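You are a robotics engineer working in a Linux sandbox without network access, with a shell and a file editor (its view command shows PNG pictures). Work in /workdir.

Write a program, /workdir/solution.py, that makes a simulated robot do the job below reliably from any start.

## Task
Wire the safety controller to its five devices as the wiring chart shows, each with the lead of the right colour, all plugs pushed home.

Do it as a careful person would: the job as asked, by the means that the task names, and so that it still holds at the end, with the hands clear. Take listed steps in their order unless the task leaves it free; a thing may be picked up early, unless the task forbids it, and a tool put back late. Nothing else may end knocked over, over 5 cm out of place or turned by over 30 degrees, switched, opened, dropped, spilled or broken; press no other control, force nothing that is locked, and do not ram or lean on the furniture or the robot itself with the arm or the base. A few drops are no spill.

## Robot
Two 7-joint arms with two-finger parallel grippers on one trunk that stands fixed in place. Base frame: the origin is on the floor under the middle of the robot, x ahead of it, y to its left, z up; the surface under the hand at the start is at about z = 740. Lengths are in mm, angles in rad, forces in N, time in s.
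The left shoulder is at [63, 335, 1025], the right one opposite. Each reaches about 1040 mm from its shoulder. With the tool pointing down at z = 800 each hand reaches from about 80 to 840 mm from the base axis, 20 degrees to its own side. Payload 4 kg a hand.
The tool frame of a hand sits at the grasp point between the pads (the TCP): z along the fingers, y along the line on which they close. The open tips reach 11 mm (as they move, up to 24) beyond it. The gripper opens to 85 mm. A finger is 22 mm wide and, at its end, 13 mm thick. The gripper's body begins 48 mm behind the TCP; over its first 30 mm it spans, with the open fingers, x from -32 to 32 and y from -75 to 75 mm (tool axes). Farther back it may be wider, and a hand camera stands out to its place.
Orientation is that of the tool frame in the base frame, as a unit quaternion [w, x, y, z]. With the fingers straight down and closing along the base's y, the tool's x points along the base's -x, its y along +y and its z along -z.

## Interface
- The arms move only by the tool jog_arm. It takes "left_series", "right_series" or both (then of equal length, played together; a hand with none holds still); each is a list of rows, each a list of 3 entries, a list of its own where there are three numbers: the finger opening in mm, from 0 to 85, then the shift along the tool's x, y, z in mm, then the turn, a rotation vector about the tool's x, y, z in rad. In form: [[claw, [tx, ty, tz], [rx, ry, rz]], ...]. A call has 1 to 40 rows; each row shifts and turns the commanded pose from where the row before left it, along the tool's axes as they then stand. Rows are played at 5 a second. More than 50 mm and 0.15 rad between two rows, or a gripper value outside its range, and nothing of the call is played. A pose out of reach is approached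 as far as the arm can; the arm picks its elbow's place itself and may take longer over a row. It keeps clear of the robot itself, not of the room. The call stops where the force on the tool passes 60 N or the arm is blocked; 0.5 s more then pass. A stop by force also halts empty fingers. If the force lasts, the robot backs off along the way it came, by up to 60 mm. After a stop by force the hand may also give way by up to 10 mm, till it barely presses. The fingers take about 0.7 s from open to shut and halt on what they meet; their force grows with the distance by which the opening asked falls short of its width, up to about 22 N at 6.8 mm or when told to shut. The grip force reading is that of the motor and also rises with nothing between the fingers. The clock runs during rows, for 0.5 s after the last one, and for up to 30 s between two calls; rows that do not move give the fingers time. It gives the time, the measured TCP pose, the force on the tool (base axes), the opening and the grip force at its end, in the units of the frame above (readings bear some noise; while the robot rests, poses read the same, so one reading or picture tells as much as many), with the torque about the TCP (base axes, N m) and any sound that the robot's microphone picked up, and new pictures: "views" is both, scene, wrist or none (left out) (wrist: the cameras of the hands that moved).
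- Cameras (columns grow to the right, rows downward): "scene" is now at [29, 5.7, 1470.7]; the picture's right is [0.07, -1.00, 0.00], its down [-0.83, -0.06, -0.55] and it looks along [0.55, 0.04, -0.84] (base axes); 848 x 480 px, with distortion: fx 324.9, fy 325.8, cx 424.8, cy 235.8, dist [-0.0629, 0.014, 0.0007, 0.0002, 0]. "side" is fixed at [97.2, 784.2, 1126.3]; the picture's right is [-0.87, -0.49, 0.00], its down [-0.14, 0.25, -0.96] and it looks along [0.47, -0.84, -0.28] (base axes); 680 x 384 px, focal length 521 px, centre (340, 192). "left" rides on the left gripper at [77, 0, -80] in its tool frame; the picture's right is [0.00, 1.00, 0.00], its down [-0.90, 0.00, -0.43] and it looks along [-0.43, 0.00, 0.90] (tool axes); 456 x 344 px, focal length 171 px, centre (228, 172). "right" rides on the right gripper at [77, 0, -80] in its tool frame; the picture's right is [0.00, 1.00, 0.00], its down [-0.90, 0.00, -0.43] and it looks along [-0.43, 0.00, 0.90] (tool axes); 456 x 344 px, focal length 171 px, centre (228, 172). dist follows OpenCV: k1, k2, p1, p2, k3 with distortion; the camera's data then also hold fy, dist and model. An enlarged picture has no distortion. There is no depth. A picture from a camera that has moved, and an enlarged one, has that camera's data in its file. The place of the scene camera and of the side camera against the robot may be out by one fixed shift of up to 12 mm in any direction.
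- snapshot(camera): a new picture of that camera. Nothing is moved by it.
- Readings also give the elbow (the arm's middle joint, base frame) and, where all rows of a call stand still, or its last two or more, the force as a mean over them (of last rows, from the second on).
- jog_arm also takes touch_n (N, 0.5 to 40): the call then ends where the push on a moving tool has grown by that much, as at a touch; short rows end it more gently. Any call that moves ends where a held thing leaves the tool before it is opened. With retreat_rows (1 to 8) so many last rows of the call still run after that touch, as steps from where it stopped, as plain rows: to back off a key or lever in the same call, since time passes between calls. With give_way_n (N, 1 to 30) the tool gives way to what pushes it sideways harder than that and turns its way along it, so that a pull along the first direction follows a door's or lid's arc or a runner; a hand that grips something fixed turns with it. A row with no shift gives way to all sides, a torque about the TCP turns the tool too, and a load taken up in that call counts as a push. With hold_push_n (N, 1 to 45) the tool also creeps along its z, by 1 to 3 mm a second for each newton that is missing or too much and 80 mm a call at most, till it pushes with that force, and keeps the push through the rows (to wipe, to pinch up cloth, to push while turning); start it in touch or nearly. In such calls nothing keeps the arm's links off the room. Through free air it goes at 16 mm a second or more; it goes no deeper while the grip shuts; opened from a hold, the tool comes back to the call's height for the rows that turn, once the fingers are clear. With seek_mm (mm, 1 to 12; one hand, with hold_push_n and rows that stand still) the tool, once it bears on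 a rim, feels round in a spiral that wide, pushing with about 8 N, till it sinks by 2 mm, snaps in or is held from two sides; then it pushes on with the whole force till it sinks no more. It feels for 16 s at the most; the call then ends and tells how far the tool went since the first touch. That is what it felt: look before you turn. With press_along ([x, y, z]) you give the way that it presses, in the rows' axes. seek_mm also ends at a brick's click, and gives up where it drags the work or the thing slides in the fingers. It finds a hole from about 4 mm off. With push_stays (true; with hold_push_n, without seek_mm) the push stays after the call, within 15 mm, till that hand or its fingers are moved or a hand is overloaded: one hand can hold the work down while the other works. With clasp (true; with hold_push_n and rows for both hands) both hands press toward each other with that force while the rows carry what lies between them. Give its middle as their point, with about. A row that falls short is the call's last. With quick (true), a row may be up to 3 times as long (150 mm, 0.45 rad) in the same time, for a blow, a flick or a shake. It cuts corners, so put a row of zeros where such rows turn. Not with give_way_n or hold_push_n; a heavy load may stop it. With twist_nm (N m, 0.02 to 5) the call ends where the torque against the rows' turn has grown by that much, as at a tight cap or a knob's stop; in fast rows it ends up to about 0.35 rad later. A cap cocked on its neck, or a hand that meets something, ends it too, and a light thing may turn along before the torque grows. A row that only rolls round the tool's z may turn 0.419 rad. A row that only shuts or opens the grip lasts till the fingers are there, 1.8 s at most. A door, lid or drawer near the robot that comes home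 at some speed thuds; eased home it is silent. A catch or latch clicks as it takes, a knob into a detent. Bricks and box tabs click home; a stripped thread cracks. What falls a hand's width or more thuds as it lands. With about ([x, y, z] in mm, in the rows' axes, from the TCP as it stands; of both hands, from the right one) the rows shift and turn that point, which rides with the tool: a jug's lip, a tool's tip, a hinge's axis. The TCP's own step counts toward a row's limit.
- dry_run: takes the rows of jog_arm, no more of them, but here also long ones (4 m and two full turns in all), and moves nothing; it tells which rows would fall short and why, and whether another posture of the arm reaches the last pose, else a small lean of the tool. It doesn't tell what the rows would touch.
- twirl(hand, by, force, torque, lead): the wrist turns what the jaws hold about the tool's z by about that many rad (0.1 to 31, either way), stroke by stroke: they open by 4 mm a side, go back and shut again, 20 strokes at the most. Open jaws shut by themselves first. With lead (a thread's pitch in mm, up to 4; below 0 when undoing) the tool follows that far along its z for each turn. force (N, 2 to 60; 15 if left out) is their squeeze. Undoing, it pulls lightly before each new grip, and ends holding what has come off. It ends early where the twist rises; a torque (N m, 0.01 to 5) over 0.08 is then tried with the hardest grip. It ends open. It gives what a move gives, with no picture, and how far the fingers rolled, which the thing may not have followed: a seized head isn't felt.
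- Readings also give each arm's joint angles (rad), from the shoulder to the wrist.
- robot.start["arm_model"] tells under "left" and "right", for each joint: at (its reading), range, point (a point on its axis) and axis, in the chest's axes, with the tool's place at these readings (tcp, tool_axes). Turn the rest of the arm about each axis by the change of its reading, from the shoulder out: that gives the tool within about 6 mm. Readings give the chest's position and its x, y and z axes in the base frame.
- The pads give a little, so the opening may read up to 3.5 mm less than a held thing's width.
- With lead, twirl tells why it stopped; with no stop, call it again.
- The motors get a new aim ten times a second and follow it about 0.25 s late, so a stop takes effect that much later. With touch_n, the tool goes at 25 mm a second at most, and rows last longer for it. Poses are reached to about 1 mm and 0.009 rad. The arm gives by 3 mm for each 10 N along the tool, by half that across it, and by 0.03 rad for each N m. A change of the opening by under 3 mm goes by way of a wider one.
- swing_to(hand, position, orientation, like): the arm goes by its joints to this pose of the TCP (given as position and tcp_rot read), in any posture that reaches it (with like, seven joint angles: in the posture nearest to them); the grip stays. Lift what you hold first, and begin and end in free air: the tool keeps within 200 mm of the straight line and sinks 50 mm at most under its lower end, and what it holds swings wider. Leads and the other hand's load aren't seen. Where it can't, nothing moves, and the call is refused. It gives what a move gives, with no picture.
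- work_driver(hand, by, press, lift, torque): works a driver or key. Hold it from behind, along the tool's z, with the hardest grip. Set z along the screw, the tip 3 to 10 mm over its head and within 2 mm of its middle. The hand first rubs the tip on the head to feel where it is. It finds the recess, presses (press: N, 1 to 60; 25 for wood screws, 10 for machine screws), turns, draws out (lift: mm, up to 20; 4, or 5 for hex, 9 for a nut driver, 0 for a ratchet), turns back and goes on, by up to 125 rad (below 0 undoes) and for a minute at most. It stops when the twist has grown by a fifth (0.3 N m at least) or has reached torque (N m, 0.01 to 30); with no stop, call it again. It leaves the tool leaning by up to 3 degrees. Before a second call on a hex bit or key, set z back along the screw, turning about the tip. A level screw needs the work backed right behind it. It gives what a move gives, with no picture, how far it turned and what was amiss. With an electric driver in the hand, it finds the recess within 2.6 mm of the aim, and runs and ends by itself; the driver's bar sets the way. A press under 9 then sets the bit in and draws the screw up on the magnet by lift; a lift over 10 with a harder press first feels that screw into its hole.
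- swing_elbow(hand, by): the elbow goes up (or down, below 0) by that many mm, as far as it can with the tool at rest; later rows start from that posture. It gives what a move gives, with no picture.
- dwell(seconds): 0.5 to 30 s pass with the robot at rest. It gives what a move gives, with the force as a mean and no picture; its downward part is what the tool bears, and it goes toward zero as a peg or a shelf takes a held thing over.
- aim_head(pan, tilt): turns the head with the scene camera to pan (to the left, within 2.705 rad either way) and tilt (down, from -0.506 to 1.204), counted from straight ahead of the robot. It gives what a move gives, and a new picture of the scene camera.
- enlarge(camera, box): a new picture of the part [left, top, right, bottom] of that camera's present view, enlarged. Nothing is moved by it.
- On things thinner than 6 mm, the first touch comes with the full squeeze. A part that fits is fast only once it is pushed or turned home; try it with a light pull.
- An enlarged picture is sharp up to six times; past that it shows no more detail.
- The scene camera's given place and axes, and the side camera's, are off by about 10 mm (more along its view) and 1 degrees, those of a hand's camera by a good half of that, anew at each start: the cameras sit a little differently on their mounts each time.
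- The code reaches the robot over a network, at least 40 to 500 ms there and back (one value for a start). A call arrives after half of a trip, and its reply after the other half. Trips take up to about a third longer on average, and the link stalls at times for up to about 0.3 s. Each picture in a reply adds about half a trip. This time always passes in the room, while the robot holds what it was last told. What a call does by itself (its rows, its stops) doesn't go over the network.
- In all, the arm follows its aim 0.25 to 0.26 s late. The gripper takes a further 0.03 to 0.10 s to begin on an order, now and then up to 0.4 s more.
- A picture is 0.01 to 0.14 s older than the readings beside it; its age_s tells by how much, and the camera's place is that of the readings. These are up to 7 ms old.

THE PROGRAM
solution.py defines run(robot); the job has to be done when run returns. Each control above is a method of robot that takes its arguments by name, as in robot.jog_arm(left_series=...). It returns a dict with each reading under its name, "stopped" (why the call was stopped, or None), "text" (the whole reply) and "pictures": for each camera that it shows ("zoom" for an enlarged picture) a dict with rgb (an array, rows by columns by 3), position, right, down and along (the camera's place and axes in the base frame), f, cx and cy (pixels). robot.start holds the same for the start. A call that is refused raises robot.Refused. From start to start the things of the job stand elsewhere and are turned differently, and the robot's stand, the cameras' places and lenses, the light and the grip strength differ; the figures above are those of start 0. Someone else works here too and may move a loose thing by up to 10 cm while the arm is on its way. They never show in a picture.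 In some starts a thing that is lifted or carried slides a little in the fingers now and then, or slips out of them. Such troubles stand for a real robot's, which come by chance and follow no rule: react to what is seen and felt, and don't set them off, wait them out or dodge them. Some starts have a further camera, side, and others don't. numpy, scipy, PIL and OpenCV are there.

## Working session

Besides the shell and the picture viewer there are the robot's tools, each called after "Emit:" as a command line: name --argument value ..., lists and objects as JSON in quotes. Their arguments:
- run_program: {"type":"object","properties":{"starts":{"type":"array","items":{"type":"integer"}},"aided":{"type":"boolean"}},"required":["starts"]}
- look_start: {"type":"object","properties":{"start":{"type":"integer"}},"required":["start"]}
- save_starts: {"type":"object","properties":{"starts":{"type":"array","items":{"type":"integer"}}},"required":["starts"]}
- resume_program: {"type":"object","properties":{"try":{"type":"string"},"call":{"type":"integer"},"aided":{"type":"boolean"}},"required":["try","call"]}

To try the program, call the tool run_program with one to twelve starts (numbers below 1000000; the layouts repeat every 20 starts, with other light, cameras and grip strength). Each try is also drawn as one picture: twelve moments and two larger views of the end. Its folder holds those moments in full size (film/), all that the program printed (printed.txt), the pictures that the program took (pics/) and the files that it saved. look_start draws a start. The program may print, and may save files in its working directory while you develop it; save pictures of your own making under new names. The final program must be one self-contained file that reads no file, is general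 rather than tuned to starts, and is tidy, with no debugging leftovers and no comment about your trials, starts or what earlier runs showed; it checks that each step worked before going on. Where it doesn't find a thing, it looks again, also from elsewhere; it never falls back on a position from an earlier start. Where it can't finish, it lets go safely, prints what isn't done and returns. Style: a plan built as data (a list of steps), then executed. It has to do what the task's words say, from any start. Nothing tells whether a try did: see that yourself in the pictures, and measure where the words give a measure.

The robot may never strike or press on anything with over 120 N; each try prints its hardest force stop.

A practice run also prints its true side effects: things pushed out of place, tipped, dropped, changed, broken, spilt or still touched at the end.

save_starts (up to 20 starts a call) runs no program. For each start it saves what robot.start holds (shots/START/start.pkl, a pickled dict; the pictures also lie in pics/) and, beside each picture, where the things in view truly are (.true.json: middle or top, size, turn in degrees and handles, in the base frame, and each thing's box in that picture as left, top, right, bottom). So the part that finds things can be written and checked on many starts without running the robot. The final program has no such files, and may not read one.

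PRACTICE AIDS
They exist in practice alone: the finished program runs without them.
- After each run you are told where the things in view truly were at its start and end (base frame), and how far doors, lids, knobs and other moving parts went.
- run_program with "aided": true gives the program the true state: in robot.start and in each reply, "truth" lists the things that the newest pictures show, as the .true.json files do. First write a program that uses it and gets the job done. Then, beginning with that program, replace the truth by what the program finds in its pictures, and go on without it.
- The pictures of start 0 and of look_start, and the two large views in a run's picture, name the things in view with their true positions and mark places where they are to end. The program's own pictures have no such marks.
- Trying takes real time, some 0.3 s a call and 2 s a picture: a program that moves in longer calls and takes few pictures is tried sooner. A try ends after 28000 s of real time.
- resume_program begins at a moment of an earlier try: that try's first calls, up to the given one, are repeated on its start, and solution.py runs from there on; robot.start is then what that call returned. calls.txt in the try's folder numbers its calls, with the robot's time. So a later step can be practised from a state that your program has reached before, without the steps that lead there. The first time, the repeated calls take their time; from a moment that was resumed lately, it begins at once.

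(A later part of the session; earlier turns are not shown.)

```bash
cd /workdir; cat src/f_holds.py src/f_order.py
```

```text
# ---------------------------------------------------------------- where to take hold

# How a part of a lead is gripped: the tool's pitch, the opening, the tips' height while still shut, the widths held.
Grip = namedtuple("Grip", "pitch opening entry widths")
BY_PLUG = Grip(0.25, 26.0, 18.5, (14.0, 18.0))
BY_CABLE = Grip(0.05, 16.0, 11.0, (1.5, 7.5))

Hold = namedtuple("Hold", "cost grip place yaw gap")
# A hand takes hold and draws the lead along the table to `end`; then it carries the plug on or lets go.
Way = namedtuple("Way", "cost side hold end plug_place carries")

# Discs that have to be free: along, across, radius.
OVER_PLUG = np.array([(-38, 0, 6), (-28, 0, 8), (-18, 0, 12), (-8, 0, 16), (0, 0, 16), (10, 0, 12), (24, 0, 8)], float)
ON_PLUG = np.array([(s, 0, 5) for s in range(-26, 27, 4)], float)
SHUT_FINGERS = np.array([(-3, 0, 15), (3, 0, 15)], float)
CARRY_HEIGHTS = (120.0, 160.0)
LOW_CARRY = 90.0


def open_fingers(grip):
    return np.array([(s, side * (grip.opening / 2 + 6.5), 8) for s in (-5, 5) for side in (-1, 1)])


def tool_pose(rail, hold):
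    """Where the tool stands to grip there, with the finger tips hold.gap above the table."""
    axes, pitch = tool_axes(rail.yaw + hold.yaw, hold.grip.pitch), hold.grip.pitch
    depth = FINGER_TIP - (PLUG_HALF - hold.gap - FINGER_HALF_WIDTH * np.sin(pitch)) / np.cos(pitch)
    return rail.point(*hold.place, LYING) - depth * axes[:, 2], axes


def carrying_leeway(rail, side, place, yaw, goal):
    """An arm's leeway for lifting a plug that lies so and taking it to the goal."""
    lifted = rail.point(place[..., 0] - 15, place[..., 1], 80.0)
    seated = rail.point(SEATED_AT, goal.y, 20.0)
    return np.minimum(leeway(side, lifted, rail.yaw + yaw, BY_PLUG.pitch),
                      leeway(side, seated, rail.yaw, BY_PLUG.pitch))


class Spot:
    """A loose plug seen from above, and the room that everything else leaves around it."""

    def __init__(self, ground, plug, rail, seated, failures):
        self.ground, self.plug, self.rail, self.failures = ground, plug, rail, failures
        self.cable = ground.trace(plug, 190.0)
        own = self._body(plug, 23) | ground.stroke(self.cable, 11)
        there = {name: cv2.morphologyEx((share > 0.5).astype(np.uint8), cv2.MORPH_OPEN, disc(3)) > 0
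                 for name, share in ground.cable.items()}
        for other in ground.plugs("white"):
            there["white"] |= self._body(other, 16) & (other.score > 0.6)
        there["white"] &= ~self._body(plug, 23)
        there[plug.colour] &= ~own
        anything = np.any(list(there.values()), axis=0)
        plugs = cv2.morphologyEx(anything.astype(np.uint8), cv2.MORPH_OPEN, disc(13)) > 0
        hanging = np.any([there[name] & (name in seated.values()) for name in there], axis=0)
        self.room, self.room_from_plugs, self.room_from_hanging = (
            cv2.distanceTransform((~taken & ground.seen).astype(np.uint8), cv2.DIST_L2, 5)
            for taken in (anything, plugs, hanging))
        self.threaded = ground.at(self.room_from_hanging, self.cable[:20]).min() < 4
        self.anchors = [(SEATED_AT - NOSE_TIP, SOCKET_Y[k]) for k, name in seated.items() if name == plug.colour]
        self.solids = np.concatenate(
            [rail.corners([-4], np.arange(-370, 300, 15), np.arange(-50, 85, 15))]
            + [rail.corners([-52, -40, -25, -10], SOCKET_Y[k] + np.array([-6, 6]), [-8, 8]) for k in seated])

    def _body(self, plug, width):
        return self.ground.stroke(placed(np.array([[-20.0, 0], [22, 0]]), plug.place, plug.yaw), width)

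    def _crowding(self, room, discs, place, yaw, margin=0.0):
        """How deep anything reaches into the discs."""
        return (discs[:, 2] + margin - self.ground.at(room, placed(discs, place, yaw))).max(-1).clip(0)

    def _tried(self, place):
        return sum(8 * np.exp(-((place - failed) ** 2).sum(-1) / 14 ** 2) for failed in self.failures)

    def _plug_hold(self):
        place, yaw = self.plug.place + GRIP_AT * heading(self.plug.yaw)[:2], self.plug.yaw
        pads = open_fingers(BY_PLUG)
        cost = (2 * self._crowding(self.room_from_hanging, SHUT_FINGERS, place, yaw)
                + 3 * self._crowding(self.room_from_plugs, pads, place, yaw)
                + 2 * self._crowding(self.room, ON_PLUG[3:-5], self.plug.place, yaw))
        gap = 6.5 if self._crowding(self.room, pads, place, yaw) > 0 else 1.5
        return Hold(cost + self._tried(place), BY_PLUG, place, yaw, gap)

    def _cable_holds(self):
        for i in range(3, len(self.cable) - 2, 2):
            place, (dx, dy) = self.cable[i], self.cable[i - 2] - self.cable[i + 2]
            yaw = np.arctan2(dy, dx)
            cost = (2 * self._crowding(self.room, SHUT_FINGERS, place, yaw)
                    + self._crowding(self.room, open_fingers(BY_CABLE), place, yaw))
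            yield Hold(1 + 0.15 * (i - 3) + cost + self._tried(place), BY_CABLE, place, yaw, 0.5)

    def _fits(self, hold):
        return not clashes(*tool_pose(self.rail, hold), self.solids)

    def ways(self, goal, shifts):
        """The ways to get the plug to the goal or to a better place, cheapest first, after so many shifts."""
        body, plug = self._plug_hold(), self.plug
        cost = (body.cost + self._crowding(self.room_from_hanging, OVER_PLUG, plug.place, plug.yaw)
                + self._crowding(self.room, ON_PLUG, plug.place, plug.yaw))
        spare = {side: carrying_leeway(self.rail, side, plug.place, plug.yaw, goal) for side in SIDES}
        ways = [Way(cost + np.exp(-spare[side] / 30), side, body, body, plug.place, True) for side in SIDES
                if spare[side] > -15 and self._fits(body)]
        holds = [body, *self._cable_holds()]
        holds += [hold._replace(yaw=wrapped(hold.yaw + np.pi)) for hold in holds]
        for (hold, carries), side in product([(body, True)] + [(hold, False) for hold in holds], SIDES):
            if self._leeway(side, hold, hold.place, hold.yaw) > 0 and self._fits(hold):
                ways += self._drawn(hold, side, goal, carries, shifts)
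        return sorted(ways, key=lambda way: way.cost)

    def _leeway(self, side, hold, place, yaw):
        return leeway(side, self.rail.point(place[..., 0], place[..., 1], 30.0), self.rail.yaw + yaw, hold.grip.pitch)

    def _drawn(self, hold, side, goal, carries, shifts):
        """The best way to draw the lead from this hold. A lead that is let go springs part of the way back."""
        lever = self.plug.place - hold.place
        slack = max(0.0, np.linalg.norm(lever) - 50) / 100
        spins = np.clip(-self.plug.yaw * np.array([0, 0.5, 1]), -2.0, 2.0) if slack < 0.3 else [0.0]
        moves = np.array(list(product(range(-130, 51, 10), range(-120, 121, 10), spins)))
        step, spin = moves[:, :2], moves[:, 2]
        length = np.linalg.norm(step, axis=1)
        arms = [side] if carries else SIDES

        def plug_place(part):
            return placed(lever[None], hold.place + part * step, part * spin)[:, 0]

        def awkward(part):
            place, yaw = plug_place(part), self.plug.yaw + part * spin
            spare = np.max([carrying_leeway(self.rail, arm, place, yaw, goal) for arm in arms], 0)
            cost = 0.7 * self._crowding(self.room, OVER_PLUG, place, yaw, 4.0 if carries else 9.0)
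            cost += 0.2 * (20 - spare).clip(0, 200)
            if not carries:
                x, y = place.T
                cost += 0.15 * (x + 95).clip(0) + 0.3 * (-270 - x).clip(0) + 0.15 * (np.abs(y + 40) - 400).clip(0)
            return cost

        trailing = -heading(np.arctan2(lever[1], lever[0]))[:2]
        astray = np.linalg.norm(step - (step @ trailing).clip(0)[:, None] * trailing, axis=1)
        track = hold.place + np.linspace(0.2, 1, 12)[:, None] * step[:, None]
        clearance = np.minimum.accumulate(self.ground.at(self.room_from_hanging, track), axis=-1)
        cost = (hold.cost + 0.015 * length + np.abs(spin) + 0.25 * slack * astray + self._tried(plug_place(1.0))
                + 0.5 * (14 - clearance[:, -1]).clip(0) + 0.3 * length * (clearance < 8).mean(-1)
                + 0.5 * (18 - self.ground.at(self.room_from_plugs, track).min(-1)).clip(0))
        for anchor in self.anchors:
            tether = CABLE_LENGTH + NOSE_TIP - np.linalg.norm(lever) - 90
            cost += 0.5 * (np.linalg.norm(hold.place + step - anchor, axis=1) - tether).clip(0)
        if carries:
            cost += 1 + awkward(1.0)
        else:
            cost += (2 + 2 * shifts + 0.75 * awkward(1.0) + 0.25 * awkward(0.6)
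                     + 0.15 * (min(35 + 30 * shifts, 120) - length - 30 * np.abs(spin)).clip(0))
        useful = (length + 50 * np.abs(spin) > 9) & (self._leeway(side, hold, hold.place + step, hold.yaw + spin) > 0)
        for i in np.flatnonzero(useful)[np.argsort(cost[useful])][:20]:
            passed = [hold._replace(place=hold.place + part * step[i], yaw=hold.yaw + part * spin[i]) for part in (1.0, 0.7, 0.35)]
            if all(map(self._fits, passed)):
                return [Way(cost[i], side, hold, passed[0], plug_place(1.0)[i], carries)]
        return []


# ---------------------------------------------------------------- in which order

# Where a plug is to go: into a socket or, with none, onto the table; and whether it is its lead's left plug.
Goal = namedtuple("Goal", "socket y leftmost")
# A loose lead: its plugs' places from the left, and points along it.
Lying = namedtuple("Lying", "plugs line")

# A plug that is carried farther than this from its fellow tows it along.
SPAN = 305.0
PLUG_SPACING = 60.0
# Beyond the ends of the rail there is room for one lead each: the limits for its inner plug.
BAYS = ((310.0, 345.0), (-395.0, -430.0))
BAY_X = -120.0


def lying(ground, plugs):
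    places = np.array(sorted((plug.place for plug in plugs), key=lambda place: -place[1])).reshape(-1, 2)
    halves = [ground.trace(plug, CABLE_LENGTH / 2 + 15) for plug in plugs]
    return Lying(places, np.concatenate([places, *halves]))


def socket_goals(lead, plugs):
    """The left plug goes left and the right one right, so that the lead stays untwisted; the longer way comes first."""
    goals = [Goal(socket, SOCKET_Y[socket], socket == min(lead.sockets)) for socket in sorted(lead.sockets)]
    return goals[::-1] if plugs[:, 1].sum() > SOCKET_Y[list(lead.sockets)].sum() else goals


def bay_goals(inner):
    """The outer plug goes first."""
    return [Goal(None, inner + np.sign(inner) * PLUG_SPACING, inner > 0), Goal(None, inner, inner < 0)]


def towed(y, carried_to):
    return np.clip(y, carried_to - SPAN, carried_to + SPAN)


def towing_goal(plugs, goal, finished):
    """How far beyond its goal a plug has to be carried to tow its fellow out from beneath the finished leads."""
    way = 1 if goal.leftmost else -1
    own, fellow = way * plugs[::way, 1]
    spans = [np.sort(way * SOCKET_Y[list(lead.sockets)]) for lead in finished]
    edges = [high for low, high in spans if low - 30 < towed(fellow, way * goal.y) < high + 30]
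    if edges and own > max(edges) - 20 and max(edges) + 40 + SPAN < way * goal.y + 125:
        return way * (max(edges) + 40 + SPAN)
    return None


def depth_within(outline, place):
    """How far a place lies inside a closed outline; below zero it lies outside."""
    return cv2.pointPolygonTest(outline.astype(np.float32), tuple(map(float, place)), True)


def finished_shape(lead):
    """Roughly where a lead hangs once both its plugs are in."""
    a, b = SOCKET_Y[list(lead.sockets)]
    bulge = 4 / 3 * np.sqrt(max(205 ** 2 - (a - b) ** 2 / 4, 0.0))
    t = np.linspace(0, 1, 60)
    loop = np.column_stack([SEATED_AT - NOSE_TIP - 3 * bulge * t * (1 - t), a + (b - a) * t * t * (3 - 2 * t)])
    return np.concatenate([[(50, a)], loop, [(50, b)]])


def cover(first, later, plugs):
    """How badly a finished lead gets in the way of a later one whose plugs lie so."""
    harm, goals = 0.0, socket_goals(later, plugs)
    for goal in goals if len(plugs) else ():
        x, y = plugs[0 if goal.leftmost else -1]
        depth = depth_within(finished_shape(first), (x, y if goal is goals[0] else towed(y, goals[0].y)))
        winds_round = not min(first.sockets) < goal.socket < max(first.sockets)
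        harm += max(np.exp(-(depth / 28) ** 2), (depth > 0) * (0.6 + 0.4 * winds_round))
    return harm


class Sorting:
    """Chooses the leads to set aside and the order of wiring, so that no plug has to come from beneath a cable."""

    def __init__(self, leads, loose, ground):
        self.leads, self.loose = leads, loose
        self.beneath = {(lower, upper): self._lies_beneath(ground, lower, upper) for lower, upper in permutations(leads, 2)}

    def _lies_beneath(self, ground, lower, upper):
        line = self.loose[lower].line[len(self.loose[lower].plugs):]
        if not len(line) or not len(self.loose[upper].plugs):
            return False
        points = np.concatenate([np.linspace(a, b, 5, endpoint=False) for a, b in zip(line, line[1:])
                                 if np.linalg.norm(b - a) < 1.5 * CABLE_STEP])
        return ((ground.at(ground.cable[upper.colour], points) > 0.6)
                & (ground.at(ground.cable[lower.colour], points) < 0.3)).sum() >= 3

    def _hook(self, lower, upper, y):
        """How likely a lead that is taken towards y is to drag along one that lies on it."""
        if not self.beneath[lower, upper]:
            return 0.0
        own, other = self.loose[lower], self.loose[upper]
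        loop = cv2.convexHull(own.line.astype(np.float32))
        crosses = (y - own.plugs[:, 1].mean()) * (other.plugs[:, 1].mean() - own.plugs[:, 1].mean()) > 0
        return 2.5 if crosses or max(depth_within(loop, place) for place in other.plugs) > 0 else 0.4

    def _bay_choices(self, nearest, farthest):
        """No lead, or any that is near enough to be laid in this bay, with the place for its inner plug."""
        yield {}
        way = np.sign(nearest)
        for lead, own in self.loose.items():
            others = [(way * other.line[:, 1]).max(initial=0) for other in self.loose.values() if other is not own]
            inner = way * np.clip(max(others) + 45, way * nearest, way * farthest)
            if len(own.plugs) == 2 and 30 < way * (inner - own.plugs[-1 if way > 0 else 0, 1]) < SPAN + 70:
                yield {lead: inner}

    def _best_order(self, aside):
        def plugs(lead):
            if lead in aside:
                return np.array(sorted(((BAY_X, goal.y) for goal in bay_goals(aside[lead])), reverse=True))
            return self.loose[lead].plugs

        harms = {(first, later): cover(first, later, plugs(later)) for first, later in permutations(self.leads, 2)}
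        for first, later in harms:
            if first not in aside and later not in aside:
                harms[first, later] += self._hook(first, later, SOCKET_Y[list(first.sockets)].mean())
        moving = sum(0.5 + sum(self._hook(lead, other, y) for other in self.leads if other is not lead)
                     for lead, y in aside.items())
        return min((moving + sum(harms[pair] for pair in combinations(order, 2)), order) for order in permutations(self.leads))

    def order(self):
        return self._best_order({})[1]

    def aside(self):
        """{lead: the place of its inner plug} for the leads that had better be laid in the bays."""
        choices = [{**left, **right} for left, right in product(*(self._bay_choices(*bay) for bay in BAYS))]
        return min(choices, key=lambda aside: self._best_order(aside)[0])
```

```bash
cd /workdir; cat src/g_job.py
```

```text
# ---------------------------------------------------------------- the job

Step = namedtuple("Step", "text action arguments")

HEAD_POSES = ((0.0, 0.9), (0.15, 0.8), (-0.15, 1.0))
# Views of the sockets for the left hand, mirrored for the right: place in the rail frame, yaw, pitch.
SURVEY_POSES = (((-140, 70, 130), 0.0, 0.55), ((-90, 100, 75), -0.6, 0.45), ((-90, 30, 75), 0.5, 0.45),
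                ((-110, 80, 40), 0.0, 0.8), ((-60, 120, 60), 0.0, 0.2))
# Views of a plug, the steepest first: the tool's place ahead of it, its height over the sockets, its pitch.
LOOK_POSES = ((20, 165, 0.0), (-15, 140, 0.0), (-45, 120, 0.1), (-80, 100, 0.2))
SEARCH_PLACES = [np.array(place, float) for place in product((-90, -230), (330, 130, -70, -270, -430))]
ATTEMPTS = 9
ROUNDS = 4


class Job:
    def __init__(self, robot):
        self.robot = robot
        self.hands = {side: Hand(robot, side) for side in SIDES}
        self.survey = self.head_picture = None
        self.leads = []
        self.seated = {}
        self.pressed = set()
        self.failures = {colour: [] for colour in COLOURS}

    @property
    def rail(self):
        return self.survey.rail

    def use(self, side):
        """The hand of that side, with the other one out of its way."""
        for hand in self.hands.values():
            if hand.side != side:
                hand.park()
        return self.hands.get(side)

    def clear_hands(self):
        self.use(None)

    def let_go(self):
        for hand in self.hands.values():
            if not hand.parked:
                hand.grip(BY_PLUG.opening)
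                hand.move(hand.aim - 90 * hand.aim_axes[:, 2], step=15)

    # Looking

    def enlarged(self, camera, view, points):
        uv = view.project(points)
        box = np.concatenate([np.clip(uv.min(0), 0, view.size - 20), np.clip(uv.max(0), 20, view.size)])
        return self.robot.enlarge(camera=camera, box=[int(v) for v in box.round()])["pictures"]["zoom"]

    def head_view(self, points):
        self.clear_hands()
        return self.survey.view("scene", self.enlarged("scene", self.survey.view("scene", self.head_picture), points))

    def find_rail(self):
        for pan, tilt in HEAD_POSES:
            self.head_picture = self.robot.aim_head(pan=pan, tilt=tilt)["pictures"]["scene"]
            guess = controller_guess(View(self.head_picture))
            if guess:
                self.survey = Survey(guess)
                self.survey.add("scene", self.head_view(guess.corners([0, 50], [-380, 300], [-50, 90])).picture)
                if self.survey.shots:
                    return
        raise Trouble("the controller's sockets are not in sight")

    def measure_rail(self):
        for side, sign in SIDES.items():
            hand = self.use(side)
            for (x, y, z), yaw, pitch in SURVEY_POSES:
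                hand.travel(self.rail.point(x, sign * y - 30, z), tool_axes(sign * yaw, pitch), rest=2, views="wrist")
                self.survey.add(side, hand.reply["pictures"][side])
        self.survey.polish()
        log('rail', self.rail.pose * [1, 1, 1, 57.3], self.survey.misfit, [''.join(map(str, f)) for _, _, f in self.survey.shots])  # DEV
        keep('survey', dict(full=self.head_picture, shots=self.survey.shots, errors=self.survey.errors, pose=self.rail.pose))  # DEV
        if self.survey.misfit > 1.5 or min(len(self.survey.sightings(side)) for side in SIDES) < 2:
            raise Trouble("the views of the sockets don't agree")

    def study_chart(self):
        chart = self.head_view(chart_plane(self.rail, *np.meshgrid([300.0, -370], [-40.0, 300])).reshape(-1, 3))
        faces = self.head_view(self.rail.corners([0], [-350, 270], [-50, 50]))
        self.leads = read_chart(chart, faces, self.rail)

    def overview(self):
        """Plan views of the table and of the sockets' level."""
        views = [self.head_view(np.concatenate([self.rail.corners([-345, 10], ys, [-50]), self.rail.corners([0], ys, [35])]))
                 for ys in ([-70, 450], [-530, -10])]
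        keep('over', dict(pics=[v.picture for v in views]))  # DEV
        return (Ground(views, self.rail, (-345, 10), (-530, 450)),
                Ground(views, self.rail, (-120, 15), (-345, 265), level=0.0))

    def loose_plugs(self, ground, lead):
        count = sum(socket not in self.seated for socket in lead.sockets)
        return ground.plugs(lead.colour)[:count] if count else []

    def look_from_above(self, colour, place, side):
        """The best loose plug of that colour around the place, or None."""
        rail = self.rail
        for (ahead, height, pitch), arm in product(LOOK_POSES, sorted(SIDES, key=lambda arm: arm != side)):
            position = rail.point(place[0] + ahead, place[1], height)
            if leeway(arm, position, rail.yaw, pitch) > 0:
                break
        else:
            return None
        hand = self.use(arm)
        hand.opening = 0.0
        hand.travel(position, tool_axes(rail.yaw, pitch), rest=2, views="wrist")
        xs, ys = (round(place[0]) - 165, min(round(place[0]) + 85, 10)), (round(place[1]) - 150, round(place[1]) + 150)
        picture = self.enlarged(arm, self.survey.view(arm, hand.reply["pictures"][arm]), rail.corners(xs, ys, [LYING]))
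        view = self.survey.view(arm, picture)
        ground = Ground([view], rail, xs, ys)
        in_sockets = [rail.local(view.hit(view.project(rail.point(SEATED_AT, SOCKET_Y[k], 0.0)), rail.table + PLUG_HALF))[:2]
                      for k, name in self.seated.items() if name == colour]
        plugs = [plug for plug in ground.plugs(colour, place, 140.0) if plug.score > 0.4 and plug.place[0] < -10
                 and all(np.linalg.norm(plug.place - seen) > 14 for seen in in_sockets)]
        keep('near', dict(side=arm, pic=picture, xs=xs, ys=ys, colour=colour, place=place, seated=dict(self.seated), failures=list(self.failures[colour])))  # DEV
        log('  look', arm, place, pitch, [(p.place, round(p.yaw, 2), round(p.score, 2)) for p in plugs])  # DEV
        if not plugs:
            return None
        plug = max(plugs, key=lambda plug: plug.score - np.linalg.norm(plug.place - place) / 120)
        return Spot(ground, plug, rail, self.seated, self.failures[colour])

    def find_plug(self, lead, socket, table):
        """A close view of the plug for this socket: the left plug for the left socket, so that the lead stays untwisted."""
        plugs = sorted(self.loose_plugs(table, lead), key=lambda plug: plug.place[1], reverse=socket == lead.sockets[0])
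        for place, yaw in [(plug.place, plug.yaw) for plug in plugs] + [(place, 0.0) for place in SEARCH_PLACES]:
            side = max(SIDES, key=lambda arm: carrying_leeway(self.rail, arm, place, yaw, socket))
            spot = self.look_from_above(lead.colour, place, side)
            if spot and np.linalg.norm(spot.plug.place - place) > 35:
                spot = self.look_from_above(lead.colour, spot.plug.place, side)
            if spot:
                return spot
        raise NotFound(f"no loose {lead.colour} plug is in sight")

    # Handling

    def take_hold(self, hand, hold):
        """Comes down with the fingers shut, so that they pass between the cables, and opens just above the lead."""
        position, axes = tool_pose(self.rail, hold)
        hand.opening = 0.0
        hand.travel(position + 75 * UP, axes, step=25)
        hand.move(position + (hold.grip.entry - hold.gap) * UP, step=6, touch_n=5)
        hand.grip(hold.grip.opening)
        hand.move(position, step=4, touch_n=5)
        log('  down', hand.position - position)  # DEV
        hand.grip(0.0)
        if not hold.grip.widths[0] < hand.width < hold.grip.widths[1]:
            raise Trouble(f"the fingers closed to {hand.width} mm")

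    def put_down(self, hand, position, axes, grip):
        if hand.aim[2] > position[2] + 20:
            hand.follow([(np.append(position[:2], hand.aim[2]), axes), (position + 15 * UP, axes)], step=20, touch_n=7)
        hand.move(np.append(hand.aim[:2], position[2]), step=4, touch_n=5)
        hand.grip(grip.opening + 8)
        hand.travel(hand.aim + 85 * UP, step=20)

    def drawing_path(self, way):
        poses = [] if way.end is way.hold else [tool_pose(self.rail, hold) for hold in (way.hold, way.end)]
        return [(position + 8 * UP, axes) for position, axes in poses]

    def draw(self, hand, way):
        """Draws the lead out low, beneath the cables that hang from the sockets."""
        path = self.drawing_path(way)
        stopped = path and hand.follow(path, step=10, touch_n=4)
        if stopped or not way.carries:
            self.put_down(hand, *tool_pose(self.rail, way.end), way.hold.grip)
        if stopped:
            raise Trouble("the lead caught on something")

    def carry_path(self, start, start_axes, seat, height):
        """Straight up, across above the other leads, and down in front of the socket."""
        inward, axes = self.rail.axes[:, 0], tool_axes(self.rail.yaw, BY_PLUG.pitch)
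        level = self.rail.table + FINGER_TIP + height
        return [(start + 50 * UP, start_axes), (np.append((start - 20 * inward)[:2], level), start_axes),
                (np.append((seat - 45 * inward)[:2], level), axes), (seat - 22 * inward + 30 * UP, axes),
                (seat - 17 * inward, axes)]

    def seat(self, socket, plug_in_tool):
        """Where the tool stands when the plug that it holds is home."""
        return self.rail.point(SEATED_AT + GRIP_AT, SOCKET_Y[socket], 0.0) - tool_axes(self.rail.yaw, BY_PLUG.pitch) @ plug_in_tool

    def push_home(self, hand):
        hand.play(hand.still(2), hold_push_n=16, seek_mm=5, press_along=(hand.aim_axes.T @ self.rail.axes[:, 0]).tolist())
        hand.aim, hand.aim_axes = hand.position, hand.axes
        return hand.heard("snap")

    def leave_plug(self, hand):
        hand.grip(22.0)
        hand.travel(hand.aim - 70 * hand.aim_axes[:, 2], step=15)

    def plug_in(self, hand, way, height, colour, socket):
        seat = self.seat(socket, hand.axes.T @ (self.rail.point(*way.hold.place, LYING) - hand.position) * [1, 0, 1])
        self.draw(hand, way)
        start, start_axes = tool_pose(self.rail, way.end)
        path = self.carry_path(start, start_axes, seat, height)
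        stopped = hand.follow(path[:-1], step=20, touch_n=4) or hand.move(*path[-1], step=6, rest=1, touch_n=8)
        if hand.width < BY_PLUG.widths[0] - 3:
            raise Trouble("the plug slipped out of the fingers")
        if stopped or not self.push_home(hand):
            log('  depth', self.rail.local(hand.position) - self.rail.local(seat), stopped)  # DEV
            if self.rail.local(hand.aim)[0] > self.rail.local(path[-2][0])[0] and hand.aim[2] < path[-2][0][2]:
                hand.follow([(hand.aim - 25 * self.rail.axes[:, 0], hand.aim_axes), path[-3]], step=12)
            self.put_down(hand, start, start_axes, BY_PLUG)
            raise Trouble("the lead caught on something" if stopped else "the plug did not snap in")
        log('  depth', self.rail.local(hand.position) - self.rail.local(seat), 'snap')  # DEV
        self.seated[socket] = colour
        self.leave_plug(hand)

    def press_home(self, colour, socket, out):
        """Grips a plug that stands out of its socket and pushes it the rest of the way."""
        seat, axes = self.seat(socket, np.array([0, 0, 20.0])), tool_axes(self.rail.yaw, BY_PLUG.pitch)
        hand = self.use(max(SIDES, key=lambda arm: leeway(arm, seat, self.rail.yaw, BY_PLUG.pitch)))
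        position = seat - max(out, 0.0) * self.rail.axes[:, 0]
        hand.opening = 22.0
        hand.travel(position - 110 * axes[:, 2], axes)
        hand.move(position, step=8, touch_n=5)
        hand.grip(0.0)
        if not BY_PLUG.widths[0] < hand.width < BY_PLUG.widths[1]:
            raise Trouble(f"the fingers closed to {hand.width} mm")
        snapped = self.push_home(hand)
        moved = (hand.position - position) @ self.rail.axes[:, 0]
        log('  pressed', colour, socket, out, snapped, moved)  # DEV
        if snapped or (socket in self.seated and out < 5):
            self.seated[socket] = colour
            self.pressed.add(socket)
            self.leave_plug(hand)
            return
        self.seated.pop(socket, None)
        hand.move(hand.aim - 30 * self.rail.axes[:, 0], step=6)
        self.put_down(hand, self.rail.point(-130.0, SOCKET_Y[socket], FINGER_TIP + 3 - SOCKET_HEIGHT), axes, BY_PLUG)
        raise Trouble("the plug did not snap in")

    def best_way(self, spot, lead, socket, shifts):
        """The cheapest way that the arm can really go, and the height at which to carry the plug."""
        seat, level = self.seat(socket, np.array([0, 0, 20.0])), tool_axes(self.rail.yaw, BY_PLUG.pitch)
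        for way in spot.ways(socket, shifts)[:10]:
            hand, (start, axes) = self.use(way.side), tool_pose(self.rail, way.hold)
            path = [(start + 75 * UP, axes), (start, axes)] + self.drawing_path(way)
            if not way.carries and hand.reaches(path):
                return way, None
            for height in (CARRY_HEIGHTS[any(k in self.seated for k in lead.sockets)], 90.0) if way.carries else ():
                if hand.reaches(path + self.carry_path(*tool_pose(self.rail, way.end), seat, height) + [(seat, level)]):
                    return way, height
        raise Trouble(f"the {lead.colour} plug is out of reach")

    def connect(self, lead, socket):
        shifts, spot, way = 0, None, None
        for _ in range(ATTEMPTS):
            try:
                if spot is None:
                    table, sockets = self.overview()
                    out = sockets.plug_in_socket(lead.colour, socket)
                    if out is not None:
                        return self.press_home(lead.colour, socket, out)
                    spot = self.find_plug(lead, socket, table)
                way, height = self.best_way(spot, lead, socket, shifts)
                log('==', lead.colour, socket, spot.plug.place.round(), '%.2f' % spot.plug.yaw, 'Carry' if way.carries else 'Shift', way.side[0], '%.1f' % way.cost, 'plug' if way.hold.grip is BY_PLUG else 'cable%d' % np.linalg.norm(way.hold.place - spot.plug.place), way.hold.gap, height or '', (way.end.place - way.hold.place, '%.2f' % (way.end.yaw - way.hold.yaw)) if way.end is not way.hold else '')  # DEV
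                hand = self.use(way.side)
                self.take_hold(hand, way.hold)
                if way.carries:
                    return self.plug_in(hand, way, height, lead.colour, socket)
                shifts += 1
                self.draw(hand, way)
                spot, way = self.look_from_above(lead.colour, (way.plug_place + spot.plug.place) / 2, way.side), None
            except NotFound:
                raise
            except Trouble as trouble:
                log('  trouble', trouble)  # DEV
                print(lead.colour, socket, str(trouble)[:50])  # DEV
                if way:
                    self.failures[lead.colour].append(way.hold.place)
                spot = way = None
                self.let_go()
                if socket in self.seated:
                    return None
        raise Trouble("the plug would not go in")

    # Planning

    def wiring_plan(self):
        """The steps that are still needed, going by a fresh look at the sockets and the table."""
        table, sockets = self.overview()
        faces = self.head_view(self.rail.corners([0], [-350, 270], [-50, 50]))
        empty = sockets_seen(faces, self.rail, 3)
        plan = []
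        for lead in self.leads:
            for socket in lead.sockets:
                out = sockets.plug_in_socket(lead.colour, socket)
                log('  check', lead.colour, socket, out, socket in empty) if self.seated else None  # DEV
                if socket in empty:
                    self.seated.pop(socket, None)
                    self.pressed.discard(socket)
                elif socket in self.seated and out is not None and out > (5.0 if socket in self.pressed else 2.6):
                    plan.append(Step(f"press the {lead.colour} plug home", self.press_home, (lead.colour, socket, out)))
        loose = {lead.colour: self.loose_plugs(table, lead) for lead in self.leads}
        for lead in wiring_order(self.leads, loose, table):
            goes_right = sum(plug.place[1] for plug in loose[lead.colour]) > SOCKET_Y[list(lead.sockets)].sum()
            for socket in sorted(lead.sockets, reverse=bool(goes_right)):
                if socket not in self.seated:
                    where = "controller" if socket in PORTS else "device"
                    plan.append(Step(f"plug the {lead.colour} lead into its {where}", self.connect, (lead, socket)))
        log('order', [(s.arguments[0][0], s.arguments[1]) for s in plan])  # DEV
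        return plan


def carry_out(job, plan):
    """Runs the steps in turn; returns those that failed, each with the reason."""
    failed = []
    for step in plan:
        try:
            step.action(*step.arguments)
        except (Trouble, job.robot.Refused) as trouble:
            failed.append((step, trouble))
            log('  FAILED', step.text, trouble)  # DEV
            job.let_go()
    return failed


def run(robot):
    job = Job(robot)
    preparation = [Step("take the hands out of view", job.clear_hands, ()),
                   Step("find the controller and the devices", job.find_rail, ()),
                   Step("measure the sockets", job.measure_rail, ()),
                   Step("read the chart", job.study_chart, ())]
    try:
        for step in preparation:
            if carry_out(job, [step]) and carry_out(job, [step]):
                raise Trouble(f"could not {step.text}")
        plan = job.wiring_plan()
        for _ in range(ROUNDS):
            if plan:
                carry_out(job, plan)
                plan = job.wiring_plan()
        for step in plan:
            print("Not done:", step.text)
        if not plan:
            print("All five leads are wired and their plugs are home.", job.hands['left'].reply['clock'])
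    except (Trouble, robot.Refused) as trouble:
        print("The wiring is not finished:", trouble)
        job.let_go()
    carry_out(job, [Step("take the hands clear", job.clear_hands, ())])
```

```bash
cd /workdir; cat src/c_leads.py src/d_chart.py; cat dev/t16.py dev/devlog.py dev/first.py dev/base.py
```

```text
# ---------------------------------------------------------------- the leads

# Hue, its leeway and the least strength of each colour, in log colour against the table's grey.
HUES = {"red": (-0.45, 0.42, 0.4), "yellow": (0.40, 0.42, 0.45), "green": (1.85, 0.55, 0.17), "blue": (3.21, 0.5, 0.33)}
COLOURS = (*HUES, "white")
LYING = PLUG_HALF - SOCKET_HEIGHT
CABLE_LENGTH = 440.0
CABLE_STEP = 5.0

# Points on a plug's outline: along, across, outward normal, half the height of the edge there, weight.
OUTLINE = np.array(
    [(s, side * 8.0, 0, side, 5.5, 1.0) for side in (-1, 1) for s in np.arange(-14.5, 9, 2.5)]
    + [(-17.5, side * 6.0, -0.9, side * 0.44, 5.0, 1.5) for side in (-1, 1)]
    + [(11.0, side * 6.5, 0.8, side * 0.6, 5.0, 1.0) for side in (-1, 1)]
    + [(12.0, t, 1, 0, 5.0, 0.7) for t in (-3, 0, 3)]
    + [(s, side * (9.0 + 0.2 * s), -0.2, side * 0.98, 1.0, 1.0) for side in (-1, 1) for s in (-21.5, -24, -26.5)]
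    + [(s, side * 2.6, 0, side, 0.5, 0.7) for side in (-1, 1) for s in range(-31, -44, -3)])
NOSE = np.array([(s, side * 4.0, 0, side, 1.0, 1.0) for side in (-1, 1) for s in (20, 23, 26)]
                + [(NOSE_TIP, t, 1, 0, 3.0, 1.0) for t in (-2, 0, 2)])
INSIDE = np.array([(s, t) for s in range(-14, 10, 3) for t in (-5, 0, 5)], float)

Plug = namedtuple("Plug", "colour place yaw score")


def disc(size):
    return cv2.getStructuringElement(cv2.MORPH_ELLIPSE, (size, size))


def blurred(picture, sigma):
    return cv2.GaussianBlur(picture, (0, 0), sigma)


def placed(shape, place, yaw):
    """The points of a flat shape, turned by yaw and moved to place; both may be arrays."""
    c, s = np.cos(yaw)[..., None], np.sin(yaw)[..., None]
    return np.asarray(place)[..., None, :] + np.stack(
        [c * shape[..., 0] - s * shape[..., 1], s * shape[..., 0] + c * shape[..., 1]], -1)


def slopes(picture):
    """The gradient, levelled off at one."""
    slope = np.array(np.gradient(blurred(picture, 0.7)))
    return slope / np.hypot(np.hypot(*slope), 1.0)


def log_colour(rgb):
    """Brightness and the two axes of colour, on a log scale."""
    r, g, b = np.moveaxis(np.log(rgb + np.float32(6)), -1, 0)
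    return (r + g + b) / 3, np.stack([(r - b) / 2 ** 0.5, (2 * g - r - b) / 6 ** 0.5], -1)


def colour_shares(tint):
    """For each of the four strong colours, a map from 0 to 1 of where it is."""
    strength, hue = np.hypot(tint[..., 0], tint[..., 1]), np.arctan2(tint[..., 1], tint[..., 0])
    return {name: np.clip(strength / least - 0.5, 0, 1) * (np.abs(wrapped(hue - middle)) < leeway)
            for name, (middle, leeway, least) in HUES.items()}


class Ground:
    """A plan view of one level of the rail frame, one pixel to the mm, and the leads in it."""

    def __init__(self, views, rail, xs, ys, level=LYING):
        self.corner = np.array([xs[0], ys[0]], float)
        self.eye = rail.local(views[0].position) - [0, 0, level]
        x, y = np.meshgrid(np.arange(*xs), np.arange(*ys), indexing="ij")
        grid = rail.point(x, y, level)
        rgb, self.seen = views[0].sample(grid).astype(np.float32), views[0].shows(grid, 1)
        for view in views[1:]:
            more, shown = view.sample(grid).astype(np.float32), view.shows(grid, 1)
            both, new = shown & self.seen, shown & ~self.seen
            rgb[new] = more[new] * np.median((rgb[both] + 1) / (more[both] + 1), axis=0)
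            self.seen |= shown
        light, tint = log_colour(blurred(rgb, 0.6))
        tint -= np.median(tint[self.seen & (x < -20)][::7], axis=0)
        self.share = {name: share * self.seen for name, share in colour_shares(tint).items()}
        self.coloured = np.max(list(self.share.values()), axis=0)
        plain = self.seen & (cv2.dilate(self.coloured, disc(3)) < 0.5)
        pale = light / 0.12 + tint[..., 0] / 0.05
        around = median_filter(pale[1::3, 1::3], footprint=np.indices((21, 21)).prod(0) % 2, mode="mirror")
        pale = np.maximum(pale - cv2.resize(around, pale.shape[::-1]), (rgb.min(-1) - 215) / 20).clip(0, 1) * plain
        self.share["white"] = pale * (cv2.morphologyEx(light, cv2.MORPH_TOPHAT, disc(27)) / 0.15).clip(0, 1)
        self.cable = dict(self.share)
        ridge = cv2.morphologyEx(light, cv2.MORPH_TOPHAT, disc(9))
        headroom = np.log(261.0) - (light - ridge)
        self.cable["white"] = pale * (ridge / (0.8 * headroom).clip(0.04, 0.15) - 0.2).clip(0, 1)
        self.relief = slopes(light / 0.03)
        self.rgb = rgb  # DEV

    def at(self, picture, points):
        index = np.moveaxis(points - self.corner, -1, 0)
        return map_coordinates(picture, index, order=1, mode="constant", output=np.float32)

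    def foreign(self, colour):
        """Where the leads of the other colours are."""
        return np.max([there for name, there in self.cable.items() if name != colour], axis=0)

    def stroke(self, points, width):
        """A mask of the line through the points."""
        pixels = (points - self.corner)[:, ::-1].round().astype(np.int32)
        return cv2.polylines(np.zeros(self.seen.shape, np.uint8), [pixels], False, 1, width) > 0

    def _slope(self, colour):
        return self.relief if colour == "white" else slopes(self.share[colour] / 0.08)

    def _edges(self, outline, slope, hidden, poses):
        """How well the picture's slopes point into an outline, and how far each of its points is hidden."""
        place, yaw = poses[..., :2], poses[..., 2]
        normals = placed(outline[:, 2:4], np.zeros(2), yaw)
        slant = (place - self.eye[:2])[..., None, :] / self.eye[2]
        points = placed(outline[:, :2], place, yaw)
        points += normals * (np.abs((normals * slant).sum(-1)) * outline[:, 4])[..., None]
        return (-self.at(slope[0], points) * normals[..., 0] - self.at(slope[1], points) * normals[..., 1],
                self.at(hidden, points))

    def plugs(self, colour, near=None, reach=0.0):
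        """The likely plugs of a colour, best first."""
        slope, foreign = self._slope(colour), self.foreign(colour)
        hidden = cv2.dilate(foreign, disc(3))
        filled = np.maximum(self.share[colour], 0.7 * cv2.dilate(foreign, disc(5)))
        own = self.share[colour]
        cable = np.maximum(blurred(self.cable[colour], 1.0), 0.5 * foreign)

        def score(poses):
            body, covered = self._edges(OUTLINE, slope, hidden, poses)
            body = np.average(np.maximum(body, 1.4 * covered - 1), -1, OUTLINE[:, 5])
            nose = np.abs(self._edges(NOSE, self.relief, hidden, poses)[0]).mean(-1)
            inside = placed(INSIDE, poses[..., :2], poses[..., 2])
            return (0.8 * body + 0.2 * nose) * np.minimum(self.at(filled, inside).mean(-1),
                                                          2 * self.at(own, inside).mean(-1))

        blobs = blurred(filled, 3.5) + 0.3 * blurred(own, 3.5)
        peaks = np.argwhere((blobs > 0.9) & (blobs >= cv2.dilate(blobs, np.ones((9, 9)))))
        seeds = []
        for seed in peaks[np.argsort(-blobs[tuple(peaks.T)])] + self.corner:
            if ((seed[0] < -15 if near is None else np.linalg.norm(seed - near) < reach)
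                    and all(np.linalg.norm(seed - other) > 10 for other in seeds)):
                seeds.append(seed)
        found = []
        for seed in seeds[:14]:
            yaws = np.arange(-np.pi, np.pi, np.pi / 18)
            places = placed(np.array(list(product((-6.0, -2, 2, 6, 10, 14), (-3, -1, 1, 3)))), seed, yaws)
            poses = np.dstack([places, np.broadcast_to(yaws[:, None], places.shape[:2])]).reshape(-1, 3)
            scores = score(poses)
            forward = np.cos(poses[:, 2] - poses[scores.argmax(), 2])
            for way in (forward > 0, forward < 0):
                pose = poses[way][scores[way].argmax()]
                for step in (2.0, 1.0, 1.0, 0.5, 0.25):
                    tries = pose + step * np.array(list(product((-1, 0, 1), repeat=3))) * [1, 1, 0.04]
                    fits = score(tries)
                    pose = tries[fits.argmax()]
                if fits.max() > 0.3:
                    plug = Plug(colour, pose[:2], wrapped(pose[2]), 0.0)
                    held = np.sort(self.at(cable, self._follow(cable, plug, 50.0)[1:]))[:6].mean()
                    found.append(plug._replace(score=fits.max() * min(1.0, 0.4 + held)))
        kept = []
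        for plug in sorted(found, key=lambda plug: -plug.score):
            body = placed(INSIDE, plug.place, plug.yaw)
            if all(cdist(body, placed(INSIDE, other.place, other.yaw)).min() > 3 for other in kept):
                kept.append(plug)
        return kept

    def plug_in_socket(self, colour, socket):
        """How far a plug of this colour stands out from its home in the socket; None if there is none."""
        out = np.arange(-5.0, 16.0, 0.5)
        poses = np.column_stack(np.broadcast_arrays(SEATED_AT - out, SOCKET_Y[socket], 0.0))
        fits = np.average(self._edges(OUTLINE, self._slope(colour), self.coloured, poses)[0], -1, OUTLINE[:, 5])
        return out[fits.argmax()] if fits.max() > 0.3 else None

    def _follow(self, cable, plug, length):
        paths = (plug.place - NOSE_TIP * heading(plug.yaw)[:2])[None, None]
        yaws, scores = np.array([plug.yaw]), np.zeros(1)
        bends = np.linspace(-0.3, 0.3, 9)
        for _ in range(int(length / CABLE_STEP)):
            yaws = yaws[:, None] + bends
            ends = paths[:, -1:] - CABLE_STEP * np.stack([np.cos(yaws), np.sin(yaws)], -1)
            scores = scores[:, None] + self.at(cable, ends) - 4 * bends ** 2
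            best = np.unravel_index(np.argsort(-scores, axis=None)[:150], scores.shape)
            paths, yaws, scores = np.concatenate([paths[best[0]], ends[best][:, None]], 1), yaws[best], scores[best]
        return paths[0]

    def trace(self, plug, length):
        """Points along the cable, from the plug's tail on, as far as it can be followed."""
        cable = np.maximum(blurred(self.cable[plug.colour], 1.0), 0.5 * self.foreign(plug.colour))
        path = self._follow(cable, plug, length)
        lost = np.convolve(self.at(cable, path) < 0.25, np.ones(3), "valid") >= 3
        return path[:max(lost.argmax(), 6)] if lost.any() else path


# ---------------------------------------------------------------- the chart

Lead = namedtuple("Lead", "colour sockets")
CHART_SCALE = 2


def chart_plane(rail, y, height):
    """Points on the plane in which the chart leans behind the rail."""
    return rail.point(100 + 0.4 * height, y, 30 + 0.92 * height)


def glyph(grey):
    """The character in the middle of a patch, brought to a standard size."""
    grey = blurred(grey.astype(np.float32), 0.8)
    ink = np.abs(grey - np.median(grey))
    _, labels, stats, _ = cv2.connectedComponentsWithStats((ink > 0.5 * np.percentile(ink, 97)).astype(np.uint8))
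    rows, columns = grey.shape
    central = np.bincount(labels[rows // 4:-rows // 4, columns // 4:-columns // 4].ravel(), minlength=2)
    best = 1 + central[1:].argmax()
    left, top, width, height = stats[min(best, len(stats) - 1), :4]
    shape = cv2.resize((labels == best)[top:top + height, left:left + width].astype(np.float32), (20, 24),
                       interpolation=cv2.INTER_AREA)
    shape = blurred(shape, 0.8).ravel()
    return (shape - shape.mean()) / (np.linalg.norm(shape - shape.mean()) + 1e-6)


def matched(likeness, least, what):
    """Pairs each row with a column of its own."""
    rows, columns = linear_sum_assignment(-likeness)
    if likeness[rows, columns].min() < least:
        raise Trouble(f"the {what} on the chart can't be made out")
    return columns


def read_chart(chart_view, face_view, rail):
    """The leads, each with its port and its device's socket, matched by the characters printed on them."""
    steps = 1 / CHART_SCALE
    chart = chart_view.sample(chart_plane(rail, *np.meshgrid(np.arange(330, -400, -steps), np.arange(300, -40, -steps))))
    light, tint = log_colour(blurred(chart, 1.0))
    yellow = cv2.morphologyEx((colour_shares(tint)["yellow"] > 0.5).astype(np.uint8), cv2.MORPH_CLOSE, np.ones((3, 3)))
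    outlines = cv2.findContours(yellow, cv2.RETR_EXTERNAL, cv2.CHAIN_APPROX_SIMPLE)[0]
    solid = cv2.morphologyEx(cv2.drawContours(yellow, outlines, -1, 1, -1), cv2.MORPH_OPEN, np.ones((41, 41)))
    _, _, stats, middles = cv2.connectedComponentsWithStats(solid)
    tags = middles[(np.abs(stats[:, 2:4] / CHART_SCALE - [49, 35]) < [12, 9]).all(1)]
    tags = tags[np.argsort(tags[:, 1])][:5]
    if len(tags) < 5 or np.ptp(np.diff(tags[:, 1])) > 8 * CHART_SCALE:
        raise Trouble("the rows of the chart are not in sight")
    unit = np.ptp(tags[:, 1]) / 4 / 46

    def patch(picture, tag, right, down, half_width, half_height):
        return cv2.getRectSubPix(picture, (int(2 * half_width * unit), int(2 * half_height * unit)),
                                 tuple(tag + unit * np.array([right, down])))

    def mean_tint(tag, right, down):
        return np.array([np.median(patch(tint[..., i].copy(), tag, right, down, 8, 2.5)) for i in (0, 1)])

    bars = colour_shares(np.array([mean_tint(tag, 170, 0) - mean_tint(tag, 170, -15) for tag in tags]))
    bars["white"] = 1 - np.max(list(bars.values()), axis=0)
    colours = matched(np.array([bars[name] for name in COLOURS]).T, 0.5, "colours")

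    def sockets_named(sockets, right, z, half_height, what):
        printed = [glyph(patch(np.exp(light), tag, right, 0, 16, 16)) for tag in tags]
        labels = [glyph(face_picture(face_view, rail, SOCKET_Y[k], z, 13, half_height)) for k in sockets]
        likeness = np.array(printed) @ np.array(labels).T
        log(what, np.diag(likeness[:, linear_sum_assignment(-likeness)[1]]).min().round(2), np.sort(likeness, 1)[:, -2].max().round(2))  # DEV
        return [sockets[i] for i in matched(likeness, 0.6, what)]

    ports = sockets_named(PORTS, 0, 21, 9, "letters")
    devices = sockets_named(DEVICES, 210, -27, 13, "numbers")
    return [Lead(COLOURS[i], tuple(sorted(pair))) for i, *pair in zip(colours, ports, devices)]
exec(open('/workdir/dev/first.py').read())
import os
LEADS=[Lead('red',(1,2)),Lead('yellow',(0,3)),Lead('green',(4,8)),Lead('blue',(5,7)),Lead('white',(6,9))]
if not os.path.exists('/tmp/first.pkl'):
    out=[]
    for r in RUNS:
        g,rail=table_of(r); out.append((g.__dict__,{l.colour:[tuple(p) for p in g.plugs(l.colour)[:2]] for l in LEADS}))
        for k in ('relief','rgb','share','coloured'): g.__dict__.pop(k)
        g.cable={k:v.astype(np.float16) for k,v in g.cable.items()}
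    pickle.dump(out,open('/tmp/first.pkl','wb'))
for i,(d,pl) in enumerate(ld('/tmp/first.pkl')):
    g=Ground.__new__(Ground); g.__dict__.update(d); g.cable={k:v.astype(np.float32) for k,v in g.cable.items()}
    loose={l:lying(g,[Plug(*p) for p in pl[l.colour]]) for l in LEADS}
    t=time.process_time(); S=Sorting(LEADS,loose,g); a=S.aside(); c,o=S._best_order(a); c0,o0=S._best_order({})
    print(i,'over:',[u.colour[0]+'/'+l.colour[0] for (l,u),v in S.beneath.items() if v],{k.colour[0]:int(v) for k,v in a.items()},''.join(l.colour[0] for l in o),'%.1f'%c,'| plain',''.join(l.colour[0] for l in o0),'%.1f'%c0,'%.1fs'%(time.process_time()-t))


import pickle
np.set_printoptions(suppress=True, precision=1, linewidth=200)
LOG = open('log.txt', 'w')
COUNT = [0]
def log(*a):
    print(*a, file=LOG, flush=True)
def keep(name, thing):
    if name != 'survey':
        COUNT[0] += 1; name = f'{name}{COUNT[0]:03d}'; log('  kept', name)
    pickle.dump(thing, open(name + '.pkl', 'wb'))
exec(open('/workdir/dev/base.py').read())
RUNS='014_start40 015_start41 015_start42 014_start43 015_start44 014_start45 014_start46 015_start47 015_start48 015_start49 015_start50 015_start51 015_start52 015_start53 015_start54 015_start55 011_start36 011_start37 009_start18 011_start39'.split()
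def table_of(r,i=0,x0=-345):
    s=ld(f'runs/{r}/survey.pkl'); rail=Rail(s['pose']); d=ld(sorted(glob.glob(f'runs/{r}/over*.pkl'))[i])
    return Ground([View(p,s['errors'][0]) for p in d['pics']],rail,(x0,10),(-530,450)),rail
import sys, pickle, glob, time
sys.path.insert(0,'/workdir/dev')
from mont import mont
log=print
for f in ('a_head','b_rail','c_leads','d_chart','e_hand','f_holds','f_order'):
    exec(open(f'/workdir/src/{f}.py').read())
np.set_printoptions(suppress=True, precision=1, linewidth=200)
def ld(f): return pickle.load(open(f,'rb'))
def bgr(a): return np.ascontiguousarray(a[:,:,::-1])
```

```bash
cd /workdir; python dev/t16.py; cat dev/wide.py; cat dev/lg.sh; ls runs | tail -30
```

```text
0 over: ['b/r', 'w/g', 'g/w'] {'y': 310, 'g': -395} wbgry 2.4 | plain wbryg 5.7 0.2s
1 over: ['b/r', 'w/y', 'r/b'] {'w': -395} brygw 2.5 | plain wbryg 4.8 0.1s
2 over: [] {'w': -430} brygw 1.8 | plain wbryg 4.1 0.1s
3 over: ['w/g'] {'w': -395} brygw 1.9 | plain brygw 3.4 0.1s
4 over: ['g/w'] {'g': -395} wbryg 3.0 | plain brygw 3.7 0.1s
5 over: ['b/y', 'y/b'] {'b': 310, 'w': -395} brygw 3.1 | plain brywg 6.4 0.1s
6 over: ['b/r', 'r/b'] {'y': 310, 'w': -395} bgrwy 1.4 | plain wbryg 3.3 0.1s
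7 over: ['g/w'] {'y': -395} brygw 3.0 | plain brygw 3.2 0.2s
8 over: [] {'w': -395} brygw 2.4 | plain brygw 4.4 0.1s
9 over: [] {'y': 310, 'w': -417} bgrwy 1.0 | plain brygw 3.5 0.1s
10 over: ['w/y', 'y/b', 'w/b'] {'r': 310, 'w': -395} ybgrw 3.0 | plain wybgr 5.8 0.1s
11 over: ['r/b'] {'r': 310, 'w': -395} brygw 2.6 | plain rygwb 5.6 0.2s
12 over: ['b/y', 'y/b'] {'b': 345, 'w': -395} brygw 2.5 | plain wbryg 5.9 0.2s
13 over: ['b/y'] {'w': -395} brygw 1.9 | plain brygw 4.0 0.1s
14 over: ['w/y'] {'w': -395} brygw 2.1 | plain wbryg 4.4 0.1s
15 over: ['b/y', 'y/b'] {'b': 329, 'w': -395} brygw 2.7 | plain wbryg 5.6 0.1s
16 over: ['y/w'] {'w': -397} brygw 2.9 | plain rywbg 4.5 0.2s
17 over: ['w/y'] {'w': -430} brygw 2.4 | plain wbryg 4.9 0.1s
18 over: [] {'y': 313, 'w': -400} bgrwy 1.0 | plain wbryg 3.4 0.1s
19 over: ['r/b'] {'y': 310, 'w': -395} bgrwy 1.4 | plain brygw 4.0 0.2s
# usage: wide.py RUN_START ... : first overview over the whole table
exec(open('/workdir/dev/base.py').read())
def wide(r,i=0,step=2.6):
    s=ld(f'runs/{r}/survey.pkl'); rail=Rail(s['pose']); d=ld(sorted(glob.glob(f'runs/{r}/over*.pkl'))[i])
    xs=np.arange(60,-480,-step); ys=np.arange(500,-580,-step)
    Y,X=np.meshgrid(ys,xs); G=rail.point(X,Y,-46.)
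    full=View(s['full'],s['errors'][0]); im=full.sample(G)
    for p in d['pics']:
        v=View(p,s['errors'][0]); m=v.shows(G,1); im[m]=v.sample(G)[m]
    im=bgr(im)
    for y in (350,-430): cv2.line(im,(int((500-y)/step),int(100/step)),(int((500-y)/step),int(400/step)),(255,0,255),1)
    cv2.putText(im,r[4:]+' %d %d %.0f'%(rail.pose[0],rail.pose[1],rail.yaw*57.3),(3,im.shape[0]-5),0,0.45,(0,255,255),1)
    return im
if __name__=='__main__':
    mont([wide(r) for r in sys.argv[1:]],'v/b.png',4)
r=$1; shift
for s in "$@"; do echo "--- $s"; grep -E '^(order|==|  depth|  trouble|  FAILED|  pressed|  dry (left|right) [^e])' runs/${r}_start$s/log.txt | sed -e 's/array//g' -e "s/[][(),':]//g" | cut -c1-150 | awk '/^==/{printf "\n%s", $0; next} {printf " |%s", $0}' | tr -s ' ' | cut -c1-230; echo; grep check runs/${r}_start$s/log.txt | awk '{printf "%s%s:%s%s ", substr($2,1,1),$3,$4,($5=="True"?"E":"")}'; echo; grep -o "heard: [^]]*" runs/${r}_start$s/log.txt | sort | uniq -c | tr -s ' \n' ' '; echo; done
011_start35
011_start36
011_start37
011_start39
012_start9
013_start9
014_start40
014_start43
014_start45
014_start46
015_start41
015_start42
015_start44
015_start47
015_start48
015_start49
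015_start50
015_start51
015_start52
015_start53
015_start54
015_start55
016_start0
016_start42
016_start48
017_start48
017_start49
017_start53
018_start53
019_start53
```

```bash
cd /workdir; python dev/wide.py 014_start40 015_start41 015_start42 014_start43 015_start44 014_start45 014_start46 015_start47 015_start48 015_start49 015_start50 015_start51 015_start52 015_start53 015_start54 015_start55 011_start36 011_start37 009_start18 011_start39
```

```text
(no output)
```

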